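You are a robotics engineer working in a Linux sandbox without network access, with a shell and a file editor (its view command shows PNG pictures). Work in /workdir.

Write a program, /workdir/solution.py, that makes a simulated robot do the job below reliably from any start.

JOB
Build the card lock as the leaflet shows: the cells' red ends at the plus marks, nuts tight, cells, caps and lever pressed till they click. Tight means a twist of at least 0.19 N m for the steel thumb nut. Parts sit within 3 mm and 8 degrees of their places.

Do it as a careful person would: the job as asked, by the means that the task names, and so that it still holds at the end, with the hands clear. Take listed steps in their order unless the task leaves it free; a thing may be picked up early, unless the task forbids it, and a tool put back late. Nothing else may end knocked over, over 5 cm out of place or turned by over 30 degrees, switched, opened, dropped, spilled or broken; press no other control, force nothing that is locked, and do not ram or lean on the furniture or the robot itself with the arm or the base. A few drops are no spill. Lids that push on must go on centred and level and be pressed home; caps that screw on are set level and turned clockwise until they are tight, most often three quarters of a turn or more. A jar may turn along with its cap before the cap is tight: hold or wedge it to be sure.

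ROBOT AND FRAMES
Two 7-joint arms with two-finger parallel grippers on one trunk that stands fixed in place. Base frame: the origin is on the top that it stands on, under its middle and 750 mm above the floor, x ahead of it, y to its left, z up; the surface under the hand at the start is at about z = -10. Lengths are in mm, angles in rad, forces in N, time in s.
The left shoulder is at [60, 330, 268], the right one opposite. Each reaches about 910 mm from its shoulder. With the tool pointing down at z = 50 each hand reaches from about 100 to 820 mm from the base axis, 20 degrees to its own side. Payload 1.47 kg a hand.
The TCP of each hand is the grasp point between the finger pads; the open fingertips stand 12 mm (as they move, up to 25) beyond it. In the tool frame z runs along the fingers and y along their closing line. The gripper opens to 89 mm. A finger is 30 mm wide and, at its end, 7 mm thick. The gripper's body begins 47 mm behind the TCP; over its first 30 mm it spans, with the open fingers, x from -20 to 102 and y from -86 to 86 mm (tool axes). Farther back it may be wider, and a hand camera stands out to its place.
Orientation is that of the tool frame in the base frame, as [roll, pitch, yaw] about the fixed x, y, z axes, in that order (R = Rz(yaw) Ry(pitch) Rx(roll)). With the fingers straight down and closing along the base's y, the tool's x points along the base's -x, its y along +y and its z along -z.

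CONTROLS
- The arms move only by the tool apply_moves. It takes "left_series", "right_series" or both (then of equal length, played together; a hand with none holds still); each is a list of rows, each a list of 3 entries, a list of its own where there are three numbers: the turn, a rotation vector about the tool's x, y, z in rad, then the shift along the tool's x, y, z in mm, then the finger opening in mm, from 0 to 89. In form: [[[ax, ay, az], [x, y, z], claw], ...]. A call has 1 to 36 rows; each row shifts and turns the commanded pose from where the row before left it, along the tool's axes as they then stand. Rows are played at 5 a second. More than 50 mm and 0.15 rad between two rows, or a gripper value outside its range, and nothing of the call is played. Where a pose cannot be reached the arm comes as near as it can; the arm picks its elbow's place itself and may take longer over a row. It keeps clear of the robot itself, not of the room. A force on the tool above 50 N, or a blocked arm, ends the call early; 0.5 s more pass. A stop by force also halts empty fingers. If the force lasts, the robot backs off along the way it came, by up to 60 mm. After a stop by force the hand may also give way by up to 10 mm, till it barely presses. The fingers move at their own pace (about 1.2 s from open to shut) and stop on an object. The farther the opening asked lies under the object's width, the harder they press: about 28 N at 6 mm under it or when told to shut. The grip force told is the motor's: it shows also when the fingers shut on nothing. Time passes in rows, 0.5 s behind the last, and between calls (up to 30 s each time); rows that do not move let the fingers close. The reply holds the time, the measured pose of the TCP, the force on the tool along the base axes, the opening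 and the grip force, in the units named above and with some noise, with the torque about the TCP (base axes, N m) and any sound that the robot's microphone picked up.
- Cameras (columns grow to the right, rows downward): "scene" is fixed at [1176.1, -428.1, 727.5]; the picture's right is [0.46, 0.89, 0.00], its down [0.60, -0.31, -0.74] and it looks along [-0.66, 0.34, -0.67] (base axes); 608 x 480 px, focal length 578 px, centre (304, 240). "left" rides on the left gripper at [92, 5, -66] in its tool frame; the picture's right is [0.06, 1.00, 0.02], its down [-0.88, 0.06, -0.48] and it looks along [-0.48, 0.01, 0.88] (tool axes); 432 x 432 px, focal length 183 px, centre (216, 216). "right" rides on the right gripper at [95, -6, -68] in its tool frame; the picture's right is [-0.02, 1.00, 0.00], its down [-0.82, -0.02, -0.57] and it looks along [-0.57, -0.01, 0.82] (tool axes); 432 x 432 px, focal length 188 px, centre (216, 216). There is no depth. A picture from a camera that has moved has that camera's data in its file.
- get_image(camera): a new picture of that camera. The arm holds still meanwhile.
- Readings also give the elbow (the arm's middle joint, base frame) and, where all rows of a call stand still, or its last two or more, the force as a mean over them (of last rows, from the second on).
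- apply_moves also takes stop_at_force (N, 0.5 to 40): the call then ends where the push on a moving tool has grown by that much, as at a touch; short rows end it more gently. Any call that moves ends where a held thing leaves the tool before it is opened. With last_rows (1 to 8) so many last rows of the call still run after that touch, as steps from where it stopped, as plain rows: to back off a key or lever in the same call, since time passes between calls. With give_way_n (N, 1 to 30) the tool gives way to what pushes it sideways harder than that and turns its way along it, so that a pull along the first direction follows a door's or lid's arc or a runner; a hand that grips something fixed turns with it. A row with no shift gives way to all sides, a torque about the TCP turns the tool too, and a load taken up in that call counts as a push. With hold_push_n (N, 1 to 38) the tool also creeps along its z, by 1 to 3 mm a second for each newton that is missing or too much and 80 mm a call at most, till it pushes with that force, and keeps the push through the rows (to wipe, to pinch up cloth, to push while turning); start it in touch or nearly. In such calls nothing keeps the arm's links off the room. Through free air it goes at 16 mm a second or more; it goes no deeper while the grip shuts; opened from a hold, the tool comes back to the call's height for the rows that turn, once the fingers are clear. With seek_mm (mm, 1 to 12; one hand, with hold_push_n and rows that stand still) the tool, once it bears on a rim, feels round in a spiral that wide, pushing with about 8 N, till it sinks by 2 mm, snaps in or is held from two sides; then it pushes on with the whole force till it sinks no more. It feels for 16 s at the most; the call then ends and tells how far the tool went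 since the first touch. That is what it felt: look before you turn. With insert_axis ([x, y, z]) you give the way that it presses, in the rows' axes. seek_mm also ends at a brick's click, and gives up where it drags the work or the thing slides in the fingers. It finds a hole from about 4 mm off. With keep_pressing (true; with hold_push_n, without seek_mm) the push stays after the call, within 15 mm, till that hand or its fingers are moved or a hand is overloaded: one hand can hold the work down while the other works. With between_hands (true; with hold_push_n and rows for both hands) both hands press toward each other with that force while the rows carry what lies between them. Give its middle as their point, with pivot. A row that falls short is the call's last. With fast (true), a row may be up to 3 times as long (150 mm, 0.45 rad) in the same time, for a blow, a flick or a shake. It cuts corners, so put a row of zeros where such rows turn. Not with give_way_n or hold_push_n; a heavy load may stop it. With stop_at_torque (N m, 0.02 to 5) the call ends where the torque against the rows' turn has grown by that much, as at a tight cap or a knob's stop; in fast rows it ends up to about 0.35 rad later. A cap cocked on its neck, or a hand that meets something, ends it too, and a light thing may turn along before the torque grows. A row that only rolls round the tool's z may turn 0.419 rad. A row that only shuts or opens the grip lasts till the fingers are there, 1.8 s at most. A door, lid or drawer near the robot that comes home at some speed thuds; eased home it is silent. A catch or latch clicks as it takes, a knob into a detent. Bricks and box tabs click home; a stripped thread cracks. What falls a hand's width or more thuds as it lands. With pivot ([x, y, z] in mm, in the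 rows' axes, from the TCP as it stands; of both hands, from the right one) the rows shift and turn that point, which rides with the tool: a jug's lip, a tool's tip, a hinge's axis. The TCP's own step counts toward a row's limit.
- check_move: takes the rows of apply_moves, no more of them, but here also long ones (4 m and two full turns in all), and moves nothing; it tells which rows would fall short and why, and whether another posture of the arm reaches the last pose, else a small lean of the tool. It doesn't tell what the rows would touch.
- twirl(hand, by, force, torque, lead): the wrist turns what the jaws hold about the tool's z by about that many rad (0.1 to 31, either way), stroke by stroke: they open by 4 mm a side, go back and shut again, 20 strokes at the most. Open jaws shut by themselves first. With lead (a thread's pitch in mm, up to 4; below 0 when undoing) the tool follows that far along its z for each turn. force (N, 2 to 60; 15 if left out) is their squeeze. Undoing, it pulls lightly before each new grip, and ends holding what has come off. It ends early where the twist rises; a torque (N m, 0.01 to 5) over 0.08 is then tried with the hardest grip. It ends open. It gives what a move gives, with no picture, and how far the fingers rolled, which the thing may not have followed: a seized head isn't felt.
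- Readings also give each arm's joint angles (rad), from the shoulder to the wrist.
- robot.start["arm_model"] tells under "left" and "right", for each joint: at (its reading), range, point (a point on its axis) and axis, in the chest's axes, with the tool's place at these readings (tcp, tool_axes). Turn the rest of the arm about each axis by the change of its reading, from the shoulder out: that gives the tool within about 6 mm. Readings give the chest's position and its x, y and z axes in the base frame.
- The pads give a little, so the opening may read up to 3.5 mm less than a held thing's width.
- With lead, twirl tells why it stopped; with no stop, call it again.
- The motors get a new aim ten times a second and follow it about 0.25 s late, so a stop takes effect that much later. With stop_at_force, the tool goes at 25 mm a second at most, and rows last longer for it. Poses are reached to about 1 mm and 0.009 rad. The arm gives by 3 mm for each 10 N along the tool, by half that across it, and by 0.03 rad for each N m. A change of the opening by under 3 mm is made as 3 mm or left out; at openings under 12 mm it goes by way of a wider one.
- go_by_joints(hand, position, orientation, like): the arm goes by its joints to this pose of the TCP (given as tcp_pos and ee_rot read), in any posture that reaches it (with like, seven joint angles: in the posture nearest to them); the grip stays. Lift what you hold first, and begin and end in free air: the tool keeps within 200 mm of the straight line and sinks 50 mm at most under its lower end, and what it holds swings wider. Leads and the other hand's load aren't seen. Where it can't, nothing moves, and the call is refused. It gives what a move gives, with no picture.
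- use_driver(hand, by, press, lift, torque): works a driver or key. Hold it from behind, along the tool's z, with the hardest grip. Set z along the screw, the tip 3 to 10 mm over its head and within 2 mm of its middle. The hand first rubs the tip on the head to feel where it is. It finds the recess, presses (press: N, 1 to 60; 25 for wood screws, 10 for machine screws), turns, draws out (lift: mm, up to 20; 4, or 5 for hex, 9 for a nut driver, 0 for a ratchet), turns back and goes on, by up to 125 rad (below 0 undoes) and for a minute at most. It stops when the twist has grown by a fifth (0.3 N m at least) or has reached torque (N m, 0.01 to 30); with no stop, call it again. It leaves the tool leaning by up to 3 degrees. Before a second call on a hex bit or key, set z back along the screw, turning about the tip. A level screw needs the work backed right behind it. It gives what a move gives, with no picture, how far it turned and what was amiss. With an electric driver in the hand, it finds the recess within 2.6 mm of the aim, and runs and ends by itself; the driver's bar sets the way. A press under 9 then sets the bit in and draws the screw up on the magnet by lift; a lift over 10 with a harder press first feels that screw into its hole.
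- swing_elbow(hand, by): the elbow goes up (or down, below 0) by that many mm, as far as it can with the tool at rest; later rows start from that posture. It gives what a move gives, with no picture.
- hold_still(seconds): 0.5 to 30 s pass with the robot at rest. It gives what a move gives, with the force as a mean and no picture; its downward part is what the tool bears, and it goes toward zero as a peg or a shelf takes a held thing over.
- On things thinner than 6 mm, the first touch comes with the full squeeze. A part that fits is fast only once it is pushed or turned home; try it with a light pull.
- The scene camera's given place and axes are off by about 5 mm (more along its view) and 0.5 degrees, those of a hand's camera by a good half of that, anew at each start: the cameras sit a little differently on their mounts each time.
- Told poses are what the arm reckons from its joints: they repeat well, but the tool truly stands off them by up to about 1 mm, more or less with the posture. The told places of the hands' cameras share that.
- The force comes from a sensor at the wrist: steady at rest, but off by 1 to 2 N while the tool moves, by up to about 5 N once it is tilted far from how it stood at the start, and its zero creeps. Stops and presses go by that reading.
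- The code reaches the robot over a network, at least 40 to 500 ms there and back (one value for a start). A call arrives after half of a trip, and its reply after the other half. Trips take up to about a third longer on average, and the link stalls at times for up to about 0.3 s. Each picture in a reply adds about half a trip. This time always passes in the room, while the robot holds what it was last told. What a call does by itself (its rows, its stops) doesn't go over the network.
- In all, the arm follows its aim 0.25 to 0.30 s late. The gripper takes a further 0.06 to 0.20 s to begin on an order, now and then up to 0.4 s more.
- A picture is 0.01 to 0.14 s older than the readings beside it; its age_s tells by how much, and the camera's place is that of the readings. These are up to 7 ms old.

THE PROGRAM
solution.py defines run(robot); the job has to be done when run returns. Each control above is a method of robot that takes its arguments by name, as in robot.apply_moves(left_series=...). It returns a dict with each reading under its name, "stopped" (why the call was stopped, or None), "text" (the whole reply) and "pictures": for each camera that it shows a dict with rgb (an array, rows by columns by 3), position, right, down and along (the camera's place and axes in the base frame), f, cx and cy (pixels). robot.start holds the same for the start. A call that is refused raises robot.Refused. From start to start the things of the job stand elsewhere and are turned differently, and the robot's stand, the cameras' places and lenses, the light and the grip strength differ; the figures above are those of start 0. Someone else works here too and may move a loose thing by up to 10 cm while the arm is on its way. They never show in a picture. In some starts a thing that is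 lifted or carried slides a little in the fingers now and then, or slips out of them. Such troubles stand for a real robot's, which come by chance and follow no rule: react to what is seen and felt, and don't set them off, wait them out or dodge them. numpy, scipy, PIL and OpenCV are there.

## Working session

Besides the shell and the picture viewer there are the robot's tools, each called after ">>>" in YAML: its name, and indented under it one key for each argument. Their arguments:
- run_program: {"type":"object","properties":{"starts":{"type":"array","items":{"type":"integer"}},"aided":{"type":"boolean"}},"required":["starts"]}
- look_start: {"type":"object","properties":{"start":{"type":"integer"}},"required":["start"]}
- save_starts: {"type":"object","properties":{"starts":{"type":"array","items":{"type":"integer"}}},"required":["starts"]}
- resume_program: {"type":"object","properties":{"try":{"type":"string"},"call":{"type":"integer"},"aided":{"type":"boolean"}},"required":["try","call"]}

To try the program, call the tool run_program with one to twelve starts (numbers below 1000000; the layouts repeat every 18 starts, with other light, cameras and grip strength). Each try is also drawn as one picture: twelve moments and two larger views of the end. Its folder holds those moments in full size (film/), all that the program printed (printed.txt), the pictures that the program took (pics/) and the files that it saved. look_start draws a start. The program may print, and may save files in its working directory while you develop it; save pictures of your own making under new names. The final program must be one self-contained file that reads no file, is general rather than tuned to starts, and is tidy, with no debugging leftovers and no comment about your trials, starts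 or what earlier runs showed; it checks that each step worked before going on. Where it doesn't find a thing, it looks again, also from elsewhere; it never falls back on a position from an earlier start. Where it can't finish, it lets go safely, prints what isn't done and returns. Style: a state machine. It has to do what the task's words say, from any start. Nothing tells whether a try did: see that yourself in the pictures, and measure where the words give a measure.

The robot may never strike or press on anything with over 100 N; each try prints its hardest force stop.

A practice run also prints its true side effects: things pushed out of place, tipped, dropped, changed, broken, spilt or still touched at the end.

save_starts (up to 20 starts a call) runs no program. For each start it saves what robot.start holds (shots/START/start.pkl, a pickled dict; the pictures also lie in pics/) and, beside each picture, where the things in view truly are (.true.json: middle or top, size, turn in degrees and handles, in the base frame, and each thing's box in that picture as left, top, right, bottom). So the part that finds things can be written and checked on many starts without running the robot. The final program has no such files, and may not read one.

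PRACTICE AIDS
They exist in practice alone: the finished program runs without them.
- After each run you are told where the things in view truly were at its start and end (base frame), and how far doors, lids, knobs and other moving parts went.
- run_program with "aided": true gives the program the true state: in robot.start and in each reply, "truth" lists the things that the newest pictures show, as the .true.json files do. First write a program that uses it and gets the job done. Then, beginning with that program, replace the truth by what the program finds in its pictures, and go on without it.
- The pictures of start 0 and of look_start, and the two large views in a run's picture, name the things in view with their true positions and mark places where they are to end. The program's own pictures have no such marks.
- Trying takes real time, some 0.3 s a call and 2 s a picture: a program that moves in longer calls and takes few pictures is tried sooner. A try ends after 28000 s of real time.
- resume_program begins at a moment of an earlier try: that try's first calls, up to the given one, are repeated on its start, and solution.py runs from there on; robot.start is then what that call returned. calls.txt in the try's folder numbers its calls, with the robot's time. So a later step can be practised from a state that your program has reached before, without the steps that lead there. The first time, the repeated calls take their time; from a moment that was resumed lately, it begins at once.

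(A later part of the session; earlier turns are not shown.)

```bash
cd /workdir; cat src/a_geom.py src/b_solid.py src/c_kit.py
```

```text
"""Builds the card lock that the leaflet shows, with two arms and their hand cameras.

Lengths are in mm, angles in rad, forces in N. A pose is a 4 x 4 matrix.
"""
import bisect
import collections
import contextlib
import functools
import itertools
from dataclasses import dataclass, field

import cv2
import numpy as np
from scipy import ndimage
from scipy.spatial.transform import Rotation

# ---------------------------------------------------------------------------
# Poses
# ---------------------------------------------------------------------------

X, Y, Z = np.eye(3)
ORIGIN = np.zeros(3)


def shift(x, y=None, z=None):
    """The pose that shifts by a vector, or by x, y and z."""
    pose = np.eye(4)
    pose[:3, 3] = x if y is None else (x, y, z)
    return pose


def turn(vector):
    """The pose that turns by a rotation vector."""
    pose = np.eye(4)
    pose[:3, :3] = cv2.Rodrigues(np.asarray(vector, float))[0]
    return pose


def frame(x, y, z, origin):
    pose = np.eye(4)
    pose[:3] = np.column_stack([x, y, z, origin])
    return pose


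def inverse(pose):
    return frame(*pose[:3, :3], -pose[:3, :3].T @ pose[:3, 3])


def place(pose, points):
    """Points given in the pose's frame, as seen from outside it."""
    return np.asarray(points, float) @ pose[:3, :3].T + pose[:3, 3]


def rotvec(pose):
    return Rotation.from_matrix(pose[:3, :3]).as_rotvec()


def swing(pose, vector, about=None):
    """The pose turned by an outer rotation vector about a point, by default its own origin."""
    about = pose[:3, 3] if about is None else about
    return shift(about) @ turn(vector) @ shift(-about) @ pose


def length(vectors):
    return np.linalg.norm(vectors, axis=-1)


def unit(vectors):
    return vectors / np.maximum(length(vectors), 1e-9)[..., None]


def arc(a, b):
    """The rotation vector that takes direction a to direction b the shortest way."""
    axis = np.cross(a, b)
    if length(axis) < 1e-9:
        return ORIGIN if a @ b > 0 else np.pi * across(a)[0]
    return unit(axis) * np.arctan2(length(axis), a @ b)


def across(axis):
    """Two unit vectors square to an axis and to each other."""
    first = unit(np.cross(axis, X if abs(axis[0]) < 0.8 else Y))
    return first, np.cross(axis, first)


def spaced(low, high, step):
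    """The middles of equal pieces, each about a step long, between two values."""
    count = max(1, round((high - low) / step))
    return low + (np.arange(count) + 0.5) * (high - low) / count


def fan(count, whole=2 * np.pi):
    return np.arange(count) * whole / count


def thinned(rows, most):
    """At most so many of the rows, evenly picked."""
    if len(rows) <= most:
        return rows
    return rows[np.sort((np.arange(most) * 0.618034 % 1 * len(rows)).astype(int))]


def lattice(reach, step):
    """The points of a square grid that lie within a circle."""
    line = np.arange(-int(reach / step), int(reach / step) + 1) * step
    points = np.array(list(itertools.product(line, line)), float)
    return points[length(points) <= reach + step / 2]


def ramp(values, zero, one):
    return np.clip((values - zero) / (one - zero), 0, 1)



# ---------------------------------------------------------------------------
# Shapes made of convex solids
# ---------------------------------------------------------------------------

EDGE_STEP = 1.5
SKIN_STEP = 3.0
RATED_POINTS = 600


@dataclass
class Solid:
    """A convex body. A flat one is a print or a hole on another's face."""
    planes: np.ndarray
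    edges: np.ndarray
    tangents: np.ndarray
    skin: np.ndarray
    paint: str
    barrel: tuple = None
    flat: bool = False

    def moved(self, pose):
        normals = self.planes[:, :3] @ pose[:3, :3].T
        barrel = self.barrel and (place(pose, self.barrel[0]), pose[:3, :3] @ self.barrel[1], *self.barrel[2:])
        return Solid(np.c_[normals, self.planes[:, 3] + normals @ pose[:3, 3]], place(pose, self.edges),
                     self.tangents @ pose[:3, :3].T, place(pose, self.skin), self.paint, barrel, self.flat)


def box(middle, size, paint):
    middle, half = np.array(middle, float), np.array(size) / 2
    axes = np.eye(3)
    planes = [[*(sign * axes[i]), sign * middle[i] + half[i]] for i in range(3) for sign in (-1, 1)]
    sides = [(-h, h) if h else (0,) for h in half]
    edges, tangents, skin = [], [], []
    for i, j, k in ((0, 1, 2), (1, 2, 0), (2, 0, 1)):
        if half[i] > 1:
            run = spaced(-half[i] + 0.7, half[i] - 0.7, max(EDGE_STEP, half[i] / 30))
            for a, b in itertools.product(sides[j], sides[k]):
                edges += list(middle + a * axes[j] + b * axes[k] + np.outer(run, axes[i]))
                tangents += [axes[i]] * len(run)
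        grid = [spaced(-half[n], half[n], max(SKIN_STEP, half[n] / 25)) for n in (j, k)]
        skin += [middle + a * axes[i] + b * axes[j] + c * axes[k]
                 for a, b, c in itertools.product(sides[i], *grid)]
    return Solid(np.array(planes), np.array(edges), np.array(tangents), np.array(skin), paint,
                 flat=half.min() == 0)


def rod(foot, axis, height, radius, paint, top_radius=None):
    """A cylinder or blunt cone; a disc where it has no height."""
    foot = np.array(foot, float)
    top_radius = radius if top_radius is None else top_radius
    slope = (radius - top_radius) / height if height else 0.0
    u, v = across(axis)

    def spokes(count):
        return np.outer(np.cos(fan(count)), u) + np.outer(np.sin(fan(count)), v)

    def ring(level, r, step):
        return foot + level * axis + r * spokes(max(8, round(2 * np.pi * r / step)))

    normals = unit(spokes(16) + slope * axis)
    planes = np.vstack([np.c_[normals, (normals * (foot + 0.99 * radius * spokes(16))).sum(1)],
                        [*-axis, -axis @ foot], [*axis, axis @ foot + height]])
    ends = {0.0: radius, float(height): top_radius}.items()
    edges = np.vstack([ring(level, r, EDGE_STEP) for level, r in ends])
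    skin = [ring(level, r, SKIN_STEP) for level, rim in ends for r in spaced(0, rim, SKIN_STEP)]
    if height:
        skin += [ring(level, radius - slope * level, SKIN_STEP) for level in spaced(0, height, SKIN_STEP)]
    return Solid(planes, edges, unit(np.cross(axis, edges - foot)), np.vstack(skin), paint,
                 (foot, axis, height, radius, slope) if height > 2 else None, flat=not height)


def disc(middle, radius, paint, axis=Z):
    return rod(middle, axis, 0, radius, paint)


class Shape:
    """A thing's outline and painted skin, at the size that its kit has."""

    def __init__(self, solids, scale=1.0):
        bodies = [s for s in solids if not s.flat]
        self.scale = scale
        self.planes = (np.vstack([s.planes for s in bodies]) * [1, 1, 1, scale]).astype(np.float32)
        self.firsts = np.cumsum([0] + [len(s.planes) for s in bodies[:-1]])
        self.barrels = [s.barrel for s in bodies if s.barrel]
        self.edges = np.vstack([s.edges for s in solids]) * scale
        self.tangents = np.vstack([s.tangents for s in solids])
        skin, paints = [], []
        for n, solid in enumerate(solids):
            bare = np.ones(len(solid.skin), bool)
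            for other in solids[n + 1:] + ([] if solid.flat else solids[:n]):
                bare &= (solid.skin @ other.planes[:, :3].T - other.planes[:, 3]).max(1) > 0.4
            skin.append(solid.skin[bare])
            paints += [solid.paint] * bare.sum()
        skin, paints = np.vstack(skin) * scale, np.array(paints)
        self.hull = np.vstack([skin, self.edges[::2]])
        self.paints = [paint for paint in dict.fromkeys(paints) if paint]
        patches = [thinned(skin[paints == paint], 160) for paint in self.paints]
        self.skin = np.vstack(patches)
        self.patches = np.repeat(np.arange(len(patches)), [len(patch) for patch in patches])
        self.low, self.high = self.edges.min(0), self.edges.max(0)
        self.middle = (self.low + self.high) / 2
        self.radius = length(self.edges - self.middle).max()
        self.usual = len(self.outline(np.array([90.0, 70.0, 300.0]), RATED_POINTS)[0])

    def gap(self, points):
        """About how far each point lies outside the shape; below 0 inside."""
        heights = self.planes[:, :3] @ points.T.astype(np.float32) - self.planes[:, 3:]
        return np.maximum.reduceat(heights, self.firsts).min(0)

    def meets(self, starts, ends, grown=0.0):
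        """The share of each straight way at which it first meets the shape; 1 where it does not."""
        normals = self.planes[:, :3]
        room = self.planes[:, 3:] + np.float32(grown) - normals @ starts.T.astype(np.float32)
        rate = normals @ (ends - starts).T.astype(np.float32)
        cross = room / np.where(rate == 0, np.float32(1e-9), rate)
        enter = np.maximum(np.maximum.reduceat(np.where(rate < 0, cross, 0), self.firsts), 0)
        leave = np.minimum.reduceat(np.where(rate >= 0, cross, 1), self.firsts)
        return np.where(enter < np.minimum(leave, 1), enter, 1).min(0)

    def hides(self, points, eye, grown=-0.3):
        """For each point, whether the shape lies between it and the eye."""
        return self.meets(points, eye, grown) < 1

    def may_hide(self, points, eye):
        """Like hides, but quick and rough: it goes by the shape's bounding box."""
        way = np.where(eye == points, 1e-9, eye - points)
        first, second = (self.low - 1 - points) / way, (self.high + 1 - points) / way
        return np.maximum(np.minimum(first, second).max(1), 0) < np.maximum(first, second).min(1)

    def outline(self, eye, most=9999):
        """The points and directions of the edges that show from an eye."""
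        points, tangents = [self.edges], [self.tangents]
        for foot, axis, height, radius, slope in self.barrels:
            sideways = np.cross(axis, eye / self.scale - foot)
            cosine = radius / max(length(sideways), 1e-6)
            if cosine < 0.9:
                levels = spaced(0.5, height - 0.5, EDGE_STEP)[:, None]
                for sign in (-1, 1):
                    spoke = cosine * np.cross(unit(sideways), axis) + sign * np.sqrt(1 - cosine ** 2) * unit(sideways)
                    points.append((foot + levels * axis + (radius - slope * levels) * spoke) * self.scale)
                    tangents.append(np.tile(unit(axis - slope * spoke), (len(levels), 1)))
        points, tangents = thinned(np.vstack(points), most), thinned(np.vstack(tangents), most)
        shows = ~self.hides(points, eye)
        return points[shows], tangents[shows]

# ---------------------------------------------------------------------------
# The kit, at its nominal size
#
# The chassis' frame has its origin under the middle of the wooden base, x toward the lever's
# end and z up. Each part's frame is parallel to it once the part is built in.
# ---------------------------------------------------------------------------

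SIGNS = (-1, 1)
BEDS = [(x, y) for x in (-96, -40) for y in (-13.5, 13.5)]
STUDS = (-131, 131)
LENS_X, READER_X, MOTOR_X, SPINDLE_X = -20, 20, 63, 100
HOLDERS = {"spindle": (300, 65, 0), "lever": (210, -135, 0), "lens": (-225, -145, 0)}
TABLE_TOP, PLATE_TOP, BED_TOP, COVER_TOP = -12, 33, 35, 60


def chassis_solids():
    solids = [box((0, 0, 15), (318.5, 88.7, 30), "wood"), box((0, 0, 31.5), (281, 49.5, 3), "steel")]
    for x, y in BEDS:
        solids += [box((x, y, 33.9), (49.7, 8, 1.8), "black"), box((x + 9, y, 34.8), (8.4, 8, 0), "red")]
        solids += [box((x + 18 * a, y + 9.1 * b, 37.4), (6, 2.8, 8.8), "black") for a in SIGNS for b in SIGNS]
        solids += [box((x + 26.7 * a, y, 38.9), (1.4, 9.8, 11.8), "brass") for a in SIGNS]
    for a in SIGNS:
        solids += [rod((READER_X + 21 * a, -14 * a, 33), Z, 4.3, 4.5, "brass"),
                   rod((READER_X + 21 * a, -14 * a, 37.3), Z, 4.5, 1.9, "brass"),
                   rod((READER_X + 21 * a, 14 * a, 33), Z, 4.3, 4, "brass")]
        for x, inner in ((MOTOR_X, 17.5), (SPINDLE_X, 37.4)):
            solids += [box((x + a * (inner + 1.7) / 2, 0, 35.9), (1.7, 40.8, 5.8), "steel"),
                       box((x, 19.55 * a, 35.9), (inner + 3.4, 1.7, 5.8), "steel")]
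    for x in STUDS:
        solids += [rod((x, 0, 33), Z, 23.5, 4.8, "steel"), rod((x, 0, 56.5), Z, 20.5, 2.9, "steel")]
    return solids


def board_solids():
    """The green board that the chassis is fixed on, with its wooden holders."""
    return [box((0, -45.3, -6), (700, 330, 12), "green"), box((310, -135, 13.5), (12.2, 27.6, 27), "wood"),
            rod(HOLDERS["lever"], Z, 14, 5.2, "wood"), rod(HOLDERS["lens"], Z, 4, 12, "wood"),
            *[box((8.2, 0, 7), (4.8, 21.2, 14), "wood").moved(shift(HOLDERS["spindle"]) @ turn(yaw * Z)) for yaw in fan(4)],
            *[box((x, y + 9.8 * a, 1), (24, 4, 2), "wood") for x in (-300, -215) for y in (15, 75) for a in SIGNS]]


def rings(level, *paints):
    """Concentric prints on a level face, given from the outside in as (radius, paint)."""
    return [disc((0, 0, level), radius, paint) for radius, paint in paints]


SOLIDS = {
    "board": board_solids(),
    "chassis": chassis_solids(),
    "cell": [rod((-24.1, 0, 0), X, 34.7, 7.3, "blue"), rod((10.6, 0, 0), X, 13.5, 7.3, "red")],
    "circuit": [box((0, 0, 0.75), (54, 42, 1.5), "green"), box((0, 0, 8.75), (23.2, 23.2, 14.5), "black"),
                *rings(16, (10.6, "brass"), (6.8, "black")),
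                *[disc((21 * a, -14 * a, 1.5), 2.7, "") for a in SIGNS],
                *[box((20 * a, y * a, 2.4), (8, 4, 1.8), "black") for a in SIGNS for y in (0.5, 7.5, 14.5)]],
    "motor": [box((0, 0, 8), (15.9, 35.7, 16), "orange"), rod((0, -11.25, 16), Y, 22.5, 5.3, "steel")],
    "cassette": [box((0, 0, 8), (35.7, 35.7, 16), "brass"),
                 *rings(16, (16.06, ""), (11.86, "brass"), (9.42, ""), (7.47, "brass"), (4.3, "black"))],
    "spindle": [box((0, 0, 26), (7.8, 7.8, 52), "polished")],
    "cover": [box((0, 0, 15), (289.4, 58, 30), "bronze"),
              *[disc((x, 0, 30), radius, "black") for x, radius in
                ((STUDS[0], 3.7), (STUDS[1], 3.7), (LENS_X, 4.3), (READER_X, 12.07), (SPINDLE_X, 7.1))]],
    "nut": [rod(ORIGIN, Z, 6, 7, "steel"), rod((0, 0, 6), Z, 9, 12.9, "steel"),
            *rings(0, (3.25, "black")), *rings(15, (3.25, "black"))],
    "cap": [rod(ORIGIN, Z, 3.5, 11.3, "black"), rod((0, 0, 3.5), Z, 8.25, 19.9, "black"),
            rod((0, 0, 11.75), Z, 2.25, 19.9, "black", 18),
            *rings(14, (13.15, "steel"), (11.5, "black"), (9.15, "steel"), (7.5, "black"),
                   (5.13, "steel"), (3.47, "black"))],
    "lens": [rod(ORIGIN, Z, 3.3, 3.7, "lime"), rod((0, 0, 3.3), Z, 8.1, 8, "lime"),
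             rod((0, 0, 11.4), Z, 2.6, 8, "lime", 6.1)],
    "lever": [rod(ORIGIN, Z, 45.6, 12, "steel"), rod((0, 0, 35.6), -Y, 107, 9, "steel"), *rings(0, (6, "black"))],
}


# How each thing may lie, the likeliest first: its turn from upright, and after how much of a
# further turn about the vertical it looks the same.
WHOLE, HALF, QUARTER = 2 * np.pi, np.pi, np.pi / 2
RESTS = {
    "chassis": [(ORIGIN, WHOLE)],
    "cell": [(ORIGIN, WHOLE)],
    "circuit": [(ORIGIN, HALF), (HALF * X, HALF)],
    "motor": [(ORIGIN, HALF), (QUARTER * Y, WHOLE)],
    "cassette": [(ORIGIN, QUARTER), (QUARTER * X, WHOLE), (HALF * X, QUARTER)],
    "spindle": [(ORIGIN, QUARTER), (QUARTER * X, HALF)],
    "cover": [(ORIGIN, WHOLE)],
    "nut": [(ORIGIN, 0), (HALF * X, 0), (0.75 * X, WHOLE), (QUARTER * X, WHOLE)],
    "cap": [(ORIGIN, 0), (HALF * X, 0)],
    "lens": [(ORIGIN, 0), (HALF * X, 0), (0.65 * X, WHOLE), (QUARTER * X, WHOLE)],
    "lever": [(QUARTER * Y, WHOLE), (-QUARTER * Y, WHOLE), (ORIGIN, WHOLE), (HALF * Y, WHOLE)],
}


# How many turns about its own z leave a part as it was.
TWINS = {"cell": 1, "circuit": 2, "motor": 2, "cassette": 4, "spindle": 4, "cover": 1, "nut": 16, "cap": 16,
         "lens": 16, "lever": 1}

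# Where a part may be pinched: the pose and size of a box between the pads, which close along its y.
CROSSWISE = turn(QUARTER * Z)
PINCHES = {
    "cell": [(shift(ORIGIN), (30, 14.6, 0))],
    "circuit": [(shift(10 * Z), (23.2, 23.2, 12)), (shift(10 * Z) @ CROSSWISE, (23.2, 23.2, 12)),
                (shift(0.75 * Z), (54, 42, 0))],
    "motor": [(shift(10 * Z), (15.9, 35.7, 12)), (shift(10 * Z) @ CROSSWISE, (35.7, 15.9, 12))],
    "cassette": [(shift(10 * Z), (35.7, 35.7, 12))],
    "spindle": [(shift(40 * Z), (7.8, 7.8, 24))],
    "cover": [(shift(18 * Z), (40, 58, 24))],
    "nut": [(shift(10.5 * Z), (0, 25.8, 9))],
    "cap": [(shift(7.6 * Z), (0, 39.8, 8.2))],
    "lens": [(shift(7.4 * Z), (0, 16, 8.1))],
    "lever": [(shift(30 * Z) @ CROSSWISE, (0, 24, 30)), (shift(11 * Z), (0, 24, 22)),
              *[(shift(0, -32, 35.6) @ turn(roll * Y) @ CROSSWISE, (30, 18, 0))
                for roll in (1.1, -1.1, 1.25, -1.25, 1.4, -1.4, QUARTER)]],
}


@dataclass(eq=False)
class Step:
    """A part and its seat, which may be in a host part. A part that topples is held till it is fast.

    The other lengths are heights above the seat: a part that misses it lands on the rim, one
    that finds it sinks without force till it is snug, and the hand may let go so far short.
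    """
    kind: str
    seat: tuple
    rim: float
    snug: float = 0
    short: float = 0
    fastening: str = None
    host: str = None
    topples: bool = False


LEAFLET = [*[Step("cell", (x - 0.7, y, 42.2), rim=9.9, snug=5.7, short=6, fastening="click") for x, y in BEDS],
           Step("circuit", (READER_X, 0, 37.3), rim=4.5),
           Step("motor", (MOTOR_X, 0, PLATE_TOP), rim=5.8),
           Step("cassette", (SPINDLE_X, 0, PLATE_TOP), rim=5.8),
           Step("spindle", (SPINDLE_X, 0, PLATE_TOP), rim=16, host="cassette"),
           Step("cover", (0, 0, 30), rim=8),
           *[Step("nut", (x, 0, COVER_TOP), rim=17, snug=5.5, short=5, fastening="thread") for x in STUDS],
           Step("cap", (READER_X, 0, 57), rim=3, snug=1.5, fastening="click", host="cover"),
           Step("lens", (LENS_X, 0, 57), rim=3, snug=1.5, fastening="click", host="cover"),
           Step("lever", (SPINDLE_X, 0, COVER_TOP), rim=25, snug=4, fastening="click", host="spindle", topples=True)]
```

```bash
cd /workdir; cat src/d_sight.py; cat dev/tail.py dev/ld.py dev/slides.py mk.py show.sh
```

```text
# ---------------------------------------------------------------------------
# Pictures, and how shapes are fitted to them
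# ---------------------------------------------------------------------------

def fingertip(opening):
    """How far the fingertips stand beyond the TCP: the fingers swing on 55 mm links."""
    return np.sqrt(55.0 ** 2 - (opening / 2 - 9.0) ** 2) - 29.9


def hand_boxes(opening):
    """The hand as boxes in the tool's frame, each by its lowest and its highest corner."""
    finger = np.array([[(-15.3, 0, -45), (15.3, 7, 0)], [(-9, 7, -45), (9, 12.5, -13)],
                       [(-16, 2, -57), (16, 26, -45)], [(-16, 4, -90), (16, 44, -57)]])
    finger += (0, opening / 2, fingertip(opening))
    body = [[(-26, -56, -90), (33, 56, -44)], [(-39, -55, -190), (39, 55, -90)], [(-58, -22, -116), (-30, 22, -78)],
            [(33, -15, -125), (75, 15, -80)], [(72, -23, -100), (115, 23, -58)], [(-50, -50, -300), (50, 50, -190)]]
    return np.vstack([finger, np.sort(finger * (1, -1, 1), axis=1), body])


def corners(low, high):
    return np.array(list(itertools.product(*zip(low, high))))


def told_pose(picture):
    pose = frame(picture["right"], picture["down"], picture["along"], picture["position"])
    return shift(pose[:3, 3]) @ turn(rotvec(pose))


def slack(shifts, turns, axes=np.eye(3)):
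    """The covariance of a pose that may be off by so much along and about the given axes."""
    both = np.kron(np.eye(2), axes[:3, :3])
    return both @ np.diag(np.r_[np.broadcast_to(shifts, 3), np.broadcast_to(turns, 3)] ** 2) @ both.T


WOBBLE = slack(0.15, 0.0006)


def sample(image, pixels, method=cv2.INTER_LINEAR):
    """An image's values at a table of pixel positions."""
    if not pixels.size:
        return np.zeros(pixels.shape[:2] + image.shape[2:], image.dtype)
    return cv2.remap(image, pixels.astype(np.float32), None, method, borderMode=cv2.BORDER_REPLICATE)


def grain(image):
    """For each pixel, the doubled direction of the edge there, scaled from 0 to 1 by its strength."""
    levels = np.log(image + 20)
    levels -= 0.8 * blurred(levels, 2.5)
    dx, dy = (cv2.Scharr(levels, -1, *order, scale=1 / 32) for order in ((1, 0), (0, 1)))
    tensor = np.dstack([(dy * dy - dx * dx).sum(2), -2 * (dx * dy).sum(2), (dx * dx + dy * dy).sum(2)])
    floor = 0.4 * blurred(tensor[..., 2], 1.5) + 3 * np.median(tensor[::3, ::3, 2]) + 0.015 ** 2
    return tensor[..., :2] / (tensor[..., 2] + floor)[..., None]


def doubled(runs):
    x, y = runs[..., 0], runs[..., 1]
    return (np.stack([x * x - y * y, 2 * x * y], -1) / (x * x + y * y + 1e-9)[..., None]).astype(np.float32)


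def blurred(image, sigma):
    return cv2.GaussianBlur(image, (0, 0), sigma) if sigma else image


def colour_cast(image):
    """The logarithmic tint of the picture's grey things."""
    pixels = image[::3, ::3].reshape(-1, 3)
    tints = np.log(pixels[(pixels.min(1) > 50) & (pixels.max(1) < 250)])
    tints -= tints.mean(1, keepdims=True)
    cast = np.zeros(3)
    for reach in (0.15, 0.1, 0.06, 0.04, 0.04):
        cast = np.median(np.vstack([cast, tints[length(tints - cast) < reach]]), axis=0)
    return cast


HUES = {"red": (-25, 14), "orange": (14, 30), "wood": (24, 41), "bronze": (26, 43), "brass": (28, 54),
        "lime": (110, 142), "green": (132, 165), "blue": (195, 225)}


def likeness(image, paint):
    """For each pixel of a picture without a cast, from 0 to 1, how much it looks like a paint."""
    levels = np.log(image + 100).astype(np.float32)
    chroma = levels.max(2) - levels.min(2)
    if paint == "black":
        light = levels.mean(2)
        return ramp(light - cv2.blur(light, (41, 41)), -0.02, -0.15)
    if paint == "polished":
        return 0.4 + 0.6 * likeness(image, "steel")
    if paint == "steel":
        return ramp(chroma, 0.22, 0.1) * ramp(levels @ np.float32([-0.55, 1, -0.45]), 0.07, 0.03)
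    low, high = HUES[paint]
    hue = cv2.cvtColor(levels, cv2.COLOR_RGB2HSV)[..., 0]
    beyond = np.abs((hue - (low + high) / 2 + 180) % 360 - 180) - (high - low) / 2
    return ramp(beyond, 10, 0) * ramp(chroma, 0.11, 0.2)


def bend(joints, offsets):
    """How an arm's end moves when its joints, each a point and an axis, turn by small offsets."""
    points, axes = joints
    return shift(offsets @ np.cross(points, axes)) @ turn(offsets @ axes)


class Camera:
    """A hand's camera. It stands off its told mount by fix, and its arm's joints off their readings by offsets."""

    def __init__(self, picture, tool):
        self.mount = inverse(tool) @ told_pose(picture)
        self.fix, self.offsets = np.eye(4), np.zeros(7)
        self.casts = []

    @property
    def tint(self):
        return np.exp(np.median(self.casts, axis=0)).astype(np.float32)


class View:
    """A picture of a hand's camera."""

    def __init__(self, picture, camera, opening, joints):
        self.camera, self.opening, self.joints = camera, opening, joints
        self.told = told_pose(picture)
        self.focal = picture["f"]
        self.centre = np.array([picture["cx"], picture["cy"]]) - 0.5
        self.rgb = np.asarray(picture["rgb"], np.uint8)
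        camera.casts.append(colour_cast(self.layer("image")))
        self.align()

    @functools.lru_cache(maxsize=40)
    def layer(self, name, blur=0):
        """The picture itself, its grain, or its likeness to a paint."""
        if blur:
            return blurred(self.layer(name, 0), blur)
        if name == "image":
            return blurred(self.rgb.astype(np.float32), 0.6)
        if name == "grain":
            return grain(self.layer("image"))
        return likeness(self.layer("image") / self.camera.tint, name)

    def align(self):
        """Takes over what is known of the camera, and masks the hand."""
        bent = bend(self.joints, self.camera.offsets) @ self.told
        self.pose, self.tool = bent @ self.camera.fix, bent @ inverse(self.camera.mount)
        self.eye, self.inward = self.pose[:3, 3], inverse(self.pose)
        clear = np.zeros(self.rgb.shape[:2], np.uint8)
        clear[2:-2, 2:-2] = 1
        for low, high in hand_boxes(self.opening)[:9]:
            self.blot(clear, place(self.tool, corners(low, high)))
        self.clear = clear

    def blot(self, mask, points):
        """Clears the pixels of a convex body, and of a rim about it, from a mask."""
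        points = points[place(self.inward, points)[:, 2] > 10]
        if len(points):
            outline = cv2.convexHull(np.round(self.project(points)).astype(np.int32))
            cv2.fillConvexPoly(mask, outline, 0)
            cv2.polylines(mask, [outline], True, 0, 3)

    def mask(self, screens):
        """The pixels that show neither the hand nor any of the screens."""
        mask = self.clear.copy()
        for shape, pose in screens:
            self.blot(mask, place(pose, shape.edges))
        return mask

    def project(self, points):
        local = place(self.inward, points)
        return np.clip(local[..., :2] / np.maximum(local[..., 2:], 1) * self.focal + self.centre, -9e3, 9e3)

    def shows(self, points, screens=()):
        """For each point, whether it is in the picture, behind neither the hand nor a screen."""
        shows = sample(self.clear, self.project(points)[None], cv2.INTER_NEAREST)[0] > 0
        for shape, pose in screens:
            inward = inverse(pose)
            local, eye = place(inward, points), place(inward, self.eye)
            doubtful = shows & shape.may_hide(local, eye)
            if doubtful.any():
                shows[doubtful] = ~shape.hides(local[doubtful], eye, 0.3)
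        return shows

    def outline(self, shape, pose, screens=(), most=9999):
        """The shape's edge points that show, their pixels, and the edges' runs in the picture and in the shape."""
        points, tangents = shape.outline(place(inverse(pose), self.eye), most)
        points, ahead = place(pose, points), place(pose, points + tangents)
        shows = self.shows(points, screens)
        pixels = self.project(points[shows])
        return points[shows], pixels, self.project(ahead[shows]) - pixels, tangents[shows]

    def match(self, shape, pose, reach, screens=()):
        """Pairs the shape's outline with the picture's edges, up to about reach pixels off.

        Gives the points, how their pixels move across the edge as they move, how far the edges
        lie off, and a weight for each.
        """
        points, pixels, runs, _ = self.outline(shape, pose, screens)
        if not len(points):
            return points, points, np.zeros(0), np.zeros(0)
        normals = unit(runs[:, ::-1] * (1, -1))
        steps = np.arange(-int(4 * reach + 3), int(4 * reach + 3) + 1) / 2
        profiles = sample(self.layer("image"), pixels[:, None] + steps[:, None] * normals[:, None], cv2.INTER_CUBIC)
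        slopes = length(profiles[:, 2:] - profiles[:, :-2]) / (profiles.mean((1, 2))[:, None] + 20)
        peaks = (slopes[:, 1:-1] > slopes[:, 2:]) & (slopes[:, 1:-1] >= slopes[:, :-2])
        best = (peaks * slopes[:, 1:-1] * np.exp(-0.5 * (steps[2:-2] / reach) ** 2)).argmax(1)
        rows = np.arange(len(best))
        before, peak, after = (slopes[rows, best + n] * peaks[rows, best] for n in range(3))
        offsets = steps[best + 2] + 0.25 * (before - after) / np.minimum(before - 2 * peak + after, -1e-6)
        weights = peak ** 2 / (peak ** 2 + 0.1 ** 2) / (1 + (offsets / (0.6 * reach)) ** 2) ** 2
        return points, self.rates(points, normals), offsets, weights * np.minimum(length(runs), 2)

    def match_pieces(self, shape, pose, reach):
        """Like match, but from farther off: it slides whole pieces of the outline over the picture."""
        points, pixels, runs, _ = self.outline(shape, pose)
        normals = unit(runs[:, ::-1] * (1, -1))
        offsets, weights = np.zeros(len(points)), np.zeros(len(points))
        pieces = np.round(place(inverse(pose), points)[:, 0] / 110)
        slides = lattice(reach, 1)
        for piece in (pieces == n for n in np.unique(pieces)):
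            found = sample(self.layer("grain"), pixels[piece] + slides[:, None])
            scores = (found * doubled(runs[piece])).sum(2).mean(1)
            offsets[piece] = normals[piece] @ slides[scores.argmax()]
            weights[piece] = 0.1 * max(0.0, scores.max()) * (piece.sum() > 150)
        return points, self.rates(points, normals), offsets, weights

    def rates(self, points, normals):
        """How fast each point's pixel moves along a direction in the picture as the point moves."""
        local = place(self.inward, points)
        rates = np.c_[normals, -(normals * local[:, :2]).sum(1) / local[:, 2]] * self.focal / local[:, 2:]
        return rates @ self.pose[:3, :3].T


def balanced(tangents):
    """Weights for edge points that give the rarer directions more say."""
    groups = np.abs(tangents).argmax(1)
    weights = (np.bincount(groups, minlength=3)[groups] + 0.03 * len(groups)) ** -0.6
    return weights / weights.sum()


@dataclass
class Rating:
    """How well a shape's edges and paints agree with pictures, each up to 1, and how much of it shows."""
    edges: float
    paints: float
    share: float

    @property
    def merit(self):
        return (self.edges + 0.3 * np.minimum(self.paints - 0.7, 0.1 * (self.paints - 0.7))) * min(self.share, 1.1) ** 0.4


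def rate(shape, pose, views, screens=(), twists=np.zeros((1, 6)), blur=0):
    """The rating of a pose, or one that holds a value for each of its twists."""
    middle = place(pose, shape.middle)
    turns = Rotation.from_rotvec(twists[:, 3:]).as_matrix()
    sums = np.zeros((len(shape.paints) + 1, len(twists)))
    counts = np.zeros(len(sums))
    for view in views:
        points, _, runs, tangents = view.outline(shape, pose, screens, RATED_POINTS)
        skin = place(pose, shape.skin)
        shows = view.shows(skin, screens) & ~shape.hides(shape.skin, place(inverse(pose), view.eye))
        arms = (np.vstack([points, skin[shows]]) - middle).T.astype(np.float32)
        local = ((view.inward[:3, :3] @ turns).astype(np.float32) @ arms
                 + place(view.inward, middle + twists[:, :3]).astype(np.float32)[..., None])
        pixels = (local[:, :2] / np.maximum(local[:, 2:], 1)).transpose(0, 2, 1) * view.focal + view.centre
        if len(points):
            found = sample(view.layer("grain", blur), pixels[:, :len(points)])
            sums[0] += np.tensordot(found, doubled(runs) * balanced(tangents)[:, None] * len(points))
            counts[0] += len(points)
        for n, paint in enumerate(shape.paints):
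            patch = pixels[:, len(points):][:, shape.patches[shows] == n]
            sums[n + 1] += sample(view.layer(paint, blur / 2), patch).sum(1)
            counts[n + 1] += patch.shape[1]
    says = np.minimum(counts[1:], 40) * np.where(np.arange(len(shape.paints)), 1, 2)
    paints = says @ (sums[1:] / (counts[1:, None] + 2)) / max(says.sum(), 1)
    return Rating(np.squeeze(sums[0] / (counts[0] + 10))[()], np.squeeze(paints)[()],
                  counts[0] / shape.usual / max(len(views), 1))


def ranked(shape, tries, views, screens):
    """For each try, a pose and its twists, the best of these poses; the likeliest first."""
    found = []
    for pose, twists in tries:
        merits = rate(shape, pose, views, screens, twists, 1).merit
        found.append((merits.max(), nudge(pose, twists[merits.argmax()], place(pose, shape.middle))))
    return [pose for _, pose in sorted(found, key=lambda each: -each[0])]


def anneal(shape, pose, views, doubt, screens=()):
    """The pose of the best merit that a narrowing random search finds about a pose."""
    dice = np.random.default_rng(0)
    for n, blur in enumerate((2, 2, 1, 1, 0) if np.trace(doubt) > 9 else (1, 1, 0, 0)):
        twists = dice.multivariate_normal(np.zeros(6), doubt, 160) * 0.65 ** n * np.linspace(0, 1, 160)[:, None] ** 0.3
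        best = np.argsort(rate(shape, pose, views, screens, twists, blur).merit)[-3:]
        pose = nudge(pose, np.average(twists[best], axis=0, weights=(1, 2, 4)), place(pose, shape.middle))
    return pose


def nudge(pose, twist, about):
    return shift(twist[:3]) @ swing(pose, twist[3:6], about)


def fit(shape, guess, views, doubt, reaches=(2, 1.5, 1, 1, 0.8), screens=()):
    """The pose near a guess, whose covariance is the doubt, at which the shape's edges fit the views."""
    middle = place(guess, shape.middle)
    wobble = WOBBLE * (len(views) > 1)
    stiffness = np.linalg.inv(doubt)
    twist = np.zeros(6)
    for reach in reaches:
        normal, pull = stiffness.copy(), -stiffness @ twist
        for view in views:
            points, rates, offsets, weights = view.match(shape, nudge(guess, twist, middle), reach, screens)
            rates = np.c_[rates, np.cross(points - middle - twist[:3], rates)]
            own = (rates.T * weights) @ rates
            trust = np.linalg.inv(np.eye(6) + own @ wobble)
            normal += trust @ own
            pull += trust @ (rates.T * weights) @ offsets
        twist += 1.2 * np.linalg.solve(normal, pull)
    return nudge(guess, twist, middle)


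def refine(shape, pose, views, doubt, screens):
    """The pose that fits the views best near a rough one, and its rating."""
    pose = fit(shape, anneal(shape, pose, views, doubt, screens), views, doubt / 4, (1.2, 1, 0.8), screens)
    return pose, rate(shape, pose, views, screens)


def calibrate(pose, scale, views):
    """Fits the chassis' level pose, the kit's scale and the cameras' fixes and offsets to views of the chassis."""
    cameras = list(dict.fromkeys(view.camera for view in views))
    stiffness = np.r_[10, 10, 10, 0.1, 0.04, np.tile(np.repeat([3, 0.01, 0.004], [3, 3, 7]), len(cameras))] ** -2.0
    found, guess, usual = np.zeros(len(stiffness)), pose, scale
    for reach in (12, 6, 6, 3, 1.5, 1, 1, 0.8, 0.8, None):
        pose, scale = shift(found[:3]) @ swing(guess, found[3] * Z), usual * (1 + found[4])
        for camera, own in zip(cameras, found[5:].reshape(len(cameras), -1)):
            camera.fix, camera.offsets = shift(own[:3]) @ turn(own[3:6]), own[6:]
        for view in views:
            view.align()
        if reach is None:
            return pose, scale
        shape = Shape(SOLIDS["chassis"], scale)
        normal, pull = np.diag(stiffness), -stiffness * found
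        for view in views:
            points, rates, offsets, weights = (view.match_pieces if reach > 2 else view.match)(shape, pose, reach)
            arms = points - pose[:3, 3]
            eye = -np.c_[rates @ view.pose[:3, :3], np.cross(points - view.eye, rates) @ view.pose[:3, :3]]
            own = np.column_stack([eye, *[np.cross(pivot - points, rates) @ axis for pivot, axis in zip(*view.joints)]])
            table = np.column_stack([rates, np.cross(arms, rates)[:, 2], (arms * rates).sum(1),
                                     *[own * (camera is view.camera) for camera in cameras], offsets])
            shared = (eye.T * weights) @ table
            sums = (table.T * weights) @ table - shared.T @ np.linalg.solve(
                (eye.T * weights) @ eye + np.linalg.inv(WOBBLE), shared)
            normal += sums[:-1, :-1]
            pull += sums[:-1, -1]
        found = found + 1.1 * np.linalg.solve(normal, pull)



# ---- dev tail
import pickle,time,traceback,base64,zlib
np.set_printoptions(precision=2,suppress=True,linewidth=200)
NAMES={'lock cell':'cell','reader circuit':'circuit','clutch motor':'motor','spring cassette':'cassette','square spindle':'spindle','bronze lock cover':'cover','steel thumb nut':'nut','round reader cap':'cap','green signal lens':'lens','door lever':'lever','lock chassis':'chassis'}
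G=dict(built=[],calls=0,truth=[],views=[],states=[],t0=time.process_time(),pic=0,w0=time.time())
Rating.__repr__=lambda r:f'<m{r.merit:.2f} e{r.edges:.2f} p{r.paints:.2f} s{r.share:.2f}>'
LOG=[]
def out(*a): LOG.append(' '.join(str(x) for x in a))
_print=print
def print(*a,**k): out(*a); _print(f"[{G['calls']}]",str(' '.join(str(x) for x in a))[:150],flush=True)
def log(*a): out('   ',*[f'{x:.2f}' if isinstance(x,(float,np.floating)) else x for x in a])
def missed(arm,miss):
    G.setdefault('miss',[]).append(np.r_[miss[:3,3],rotvec(miss)])
    if length(miss[:3,3])>2 or length(rotvec(miss))>.025: log('MISS',G['calls'],miss[:3,3],rotvec(miss)*57.3)
def drift(arm):
    q=arm.chain.solve(arm.pose,0); r=arm.reading('joint angles'); G.setdefault('drift',[]).append((G['calls'],r,q))
def held(job,view,kept,slid,m):
    a,p=job.arm,job.part; o=[]
    for T in (kept,slid):
        h=inverse(view.tool)@T; o+=[(place(h,p.shape.middle)-place(a.hold,p.shape.middle)).round(1),(rotvec(h@inverse(a.hold))*57.3).round(1)]
    T=[t for t in G['truth'] if NAMES.get(t['name'])==p.kind]
    if T: o+=['err',((p.middle-min((t['centre'] for t in T),key=lambda c:length(c-p.middle)))@view.tool[:3,:3]).round(1)]
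    log('hold' if p.pose is kept else 'SLID',f'v{view.n}',np.array(m),*o)
def PRESS(): return {}
def heard(job):
    return ' ; '.join(l for l in job.rig.reply['text'].split('\n') if l and not l.startswith(('left_','right_','chest','time_s','left joints','right joints','truth'))).replace(': the force on the tool changed by as much as was asked; the commanded pose now lies on the row\'s line, as far along as the tool got','')[:400]
def note(job,tag,p):
    T=[t for t in G['truth'] if NAMES.get(t['name'])==p.kind]; o=''
    if T:
        t=min(T,key=lambda t:length(t['centre']-p.middle)); o=f"err {(p.middle-t['centre']).round(1)} tilt {t['tilt']} yaw {t['yaw']}"
    log(tag,p.kind,p.middle.round(1),'z',p.pose[:3,2],p.rating,o)
def freeze(job,name):
    b=job.bench; g=job.grasp
    return dict(name=name,call=G['calls'],nview=len(G['views']),left=len(job.steps),pose=b.pose,scale=b.scale,lock=b.lock.pose,built=[(LEAFLET.index(s),p) for s,p in b.built.items()],
        parts=[(p.kind,p.pose,p.rating and (p.rating.edges,p.rating.paints,p.rating.share),0,p is job.part) for p in b.parts],
        arms=[(a.camera.fix,a.camera.offsets,a.camera.casts[:20],a.parked,a.command,a.opening) for a in job.rig.arms])
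def enter(job,state):
    out(f"[{G['calls']} t{job.rig.reply['time_s']:.0f} cpu{time.process_time()-G['t0']:.0f} v{len(G['views'])}]",state.__name__,job.steps[0].kind if job.steps else '')
    G['state']=state.__name__
    if job.bench: G['states'].append(freeze(job,state.__name__))
    if STOP and STOP(job,state.__name__): raise KeyboardInterrupt
class Proxy:
    def __init__(s,r): s.r=r; s.start=r.start; s.Refused=r.Refused
    def __getattr__(s,n):
        def f(**k):
            G['calls']+=1
            if time.time()-G['w0']>WALL or G['calls']>4000: print('WATCHDOG'); raise KeyboardInterrupt
            try: r=getattr(s.r,n)(**k)
            except s.Refused as e: log('refused',n,str(e)[:80]); raise
            if n=='check_move' and 'fall short' in r['text']: log('SHORT',G['calls'],r['text'][r['text'].find('(row'):][:150])
            if r.get('truth'): G['truth']=r['truth']
            for a in (G['job'].rig.arms if 'job' in G and r.get('truth') and 'left_tcp_pos' in r else ()):
                if a.load:
                    P=shift(r[a.side+'_tcp_pos'])@turn(Rotation.from_euler('xyz',r[a.side+'_ee_rot']).as_rotvec())
                    T=[place(inverse(P),t['centre']) for t in r['truth'] if NAMES.get(t['name'])==a.load.kind]
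                    if T:
                        c=min(T,key=length); l=G.get('inhand')
                        if l and l[0] is a.load and length(c-l[1])>1.8: log('TRUE-SLIDE',G['calls'],n,l[1].round(1),'->',c.round(1),r[a.side+'_grip_width'])
                        G['inhand']=(a.load,c)
            for t in (r.get('truth') or []) if 'job' in G else ():
                k=NAMES.get(t['name'],t['name']); x=np.r_[t['centre'],t['tilt']]; l=G.setdefault('seen',{}).get(k); j=G['job']
                if k in('cell','nut'): continue
                if j.part and j.part.kind==k and j.part in j.bench.parts and G.get('state') not in('locate','choose_grasp','survey'): G['seen'].pop(k,None); continue
                if l is None or np.abs(l-x).max()>2.5:
                    if l is not None: log('TRUE-MOVE',G['calls'],n,k,l,'->',x)
                    G['seen'][k]=x
            if 'heard' in r['text']: log('SOUND',G['calls'],n,r.get('heard'))
            return r
        return f
_init=View.__init__
def _vi(s,picture,camera,opening,joints):
    _init(s,picture,camera,opening,joints); s.n=len(G['views'])
    G['views'].append(dict({k:v for k,v in picture.items() if k!='rgb'},png=cv2.imencode('.jpg',np.asarray(picture['rgb'],np.uint8),[1,98,cv2.IMWRITE_JPEG_SAMPLING_FACTOR,cv2.IMWRITE_JPEG_SAMPLING_FACTOR_444])[1],mount=camera.mount,opening=opening,joints=joints,call=G['calls'],truth=G['truth']))
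View.__init__=_vi
WALL=10000; STOP=None
def thaw(b,st):
    b.lock.pose=st['lock']; cur=None
    b.built={LEAFLET[n]:T for n,T in st['built']}; b.reshape()
    for k,T,r,_,c in st['parts']:
        b.parts.append(Part(k,b.shapes[k],T,r and Rating(*r)))
        if c: cur=b.parts[-1]
    return cur
RESUME=None
def run(robot):
    p=Proxy(robot); state=None
    if RESUME:
        start,st=pickle.loads(zlib.decompress(base64.b64decode(RESUME)))
        for c in start['pictures'].values(): c['rgb']=np.full((432,432,3),128,np.uint8)
        p.start=start; job=Job(p); job.rig.reply=robot.start; job.set_up(st['pose'],st['scale']); job.calibrated=True; G['calls']=st['call']
        job.part=thaw(job.bench,st)
        for a,x in zip(job.rig.arms,st['arms']): a.camera.fix,a.camera.offsets,a.camera.casts,a.parked,a.command,a.opening=x
        state=getattr(job,st['name'])
    else: job=Job(p)
    G['job']=job
    try: job.run(state)
    except KeyboardInterrupt: pass
    except Exception: out(traceback.format_exc()); _print(traceback.format_exc()[-500:])
    start={k:v for k,v in p.start.items() if k not in('pictures','text','truth')}
    start['pictures']={c:{k:v for k,v in d.items() if k!='rgb'} for c,d in p.start['pictures'].items()}
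    if job.bench: G['states'].append(freeze(job,'end'))
    pickle.dump(dict(start=start,views=G['views'],states=G['states'],miss=G.get('miss'),drift=G.get('drift')),open('log.pkl','wb'))
    import resource; print('END left',len(job.steps),'t',job.rig.reply['time_s'],'MB',resource.getrusage(0).ru_maxrss//1024)
    open('log.txt','w').write('\n'.join(LOG)+'\n')
exec(open('/workdir/solution.py').read())
import sys
print=_print
out=_print
class R: pass
def load(run,call=None,name=None):
    d=pickle.load(open(f'/workdir/runs/{run}/log.pkl','rb'))
    st=[s for s in d['states'] if (call is None or s['call']==call) and (name is None or s['name']==name)][-1]
    r=R(); r.start=d['start']
    for c in r.start['pictures'].values(): c['rgb']=np.full((432,432,3),128,np.uint8)
    job=Job(r); job.set_up(st['pose'],st['scale']); job.part=thaw(job.bench,st)
    for a,x in zip(job.rig.arms,st['arms']): a.camera.fix,a.camera.offsets,a.camera.casts,a.parked,a.command,a.opening=x
    def view(i):
        p=d['views'][i]; a=min(job.rig.arms,key=lambda a:np.abs(a.camera.mount-p['mount']).sum())
        v=View(dict(p,rgb=cv2.imdecode(p['png'],1)),a.camera,p['opening'],p['joints']); v.truth=p['truth']; v.i=i; return v
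    return job,view,st,d
_l=open('/workdir/dev/lib.py').read(); exec(_l[_l.index('def draw'):_l.index('def truths')])
import re,glob,sys,numpy as np
for f in sum([sorted(glob.glob(f'/workdir/runs/{r}*/log.txt')) for r in sys.argv[1:]],[]):
    w=None
    for l in open(f):
        l=re.sub(r'\s+',' ',l).replace('[ ','[').replace(' ]',']').strip()
        if l.startswith('['): st=l.split('] ')[-1]
        if l.startswith('grasp'): w=float(l.split()[-3])
        if (l.startswith('TRUE-SLIDE') and abs(float(l.split()[-1])-w)<2.5) or l.startswith('SLID'): print(f.split('/')[3].replace('start',''),st,'|',l[:130])
# usage: mk.py [stop=EXPR] [resume=RUN:CALL]
import sys,glob,pickle,zlib,base64
s=''.join(open(f).read() for f in sorted(glob.glob('/workdir/src/*.py')))+open('/workdir/dev/tail.py').read()
for a in sys.argv[1:]:
    k,v=a.split('=',1)
    if k=='stop': s+=f'STOP=lambda job,name: {v}\n'
    if k=='add': s+=open(v).read()
    if k=='resume':
        r,c=v.split(':'); d=pickle.load(open(f'/workdir/runs/{r}/log.pkl','rb')); st=[x for x in d['states'] if x['call']==int(c) and x['name']=='locate'][0]
        s+=f'RESUME={base64.b64encode(zlib.compress(pickle.dumps((d["start"],st))))!r}\n'
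open('/workdir/solution.py','w').write(s); compile(s,'s','exec')
#!/bin/bash
# show.sh RUN FROM_REGEX TO_REGEX [GREP]
f=runs/$1/log.txt; [ -f $f ] || f=runs/$1/printed.txt
awk "/$2/{f=1} /$3/{if(f)exit} f" $f | grep -E "${4:-.}" | sed -E 's/stopped in row [0-9]+ \((left|right) hand\)/stop/; s/the (left|right) tool went since the first touch//; s/; the commanded pose.*//; s/it sank and bears again, or is held from two sides/SANK/' | tr -s ' ' | sed 's/\[ /[/g; s/ \]/]/g' | cut -c1-250
```

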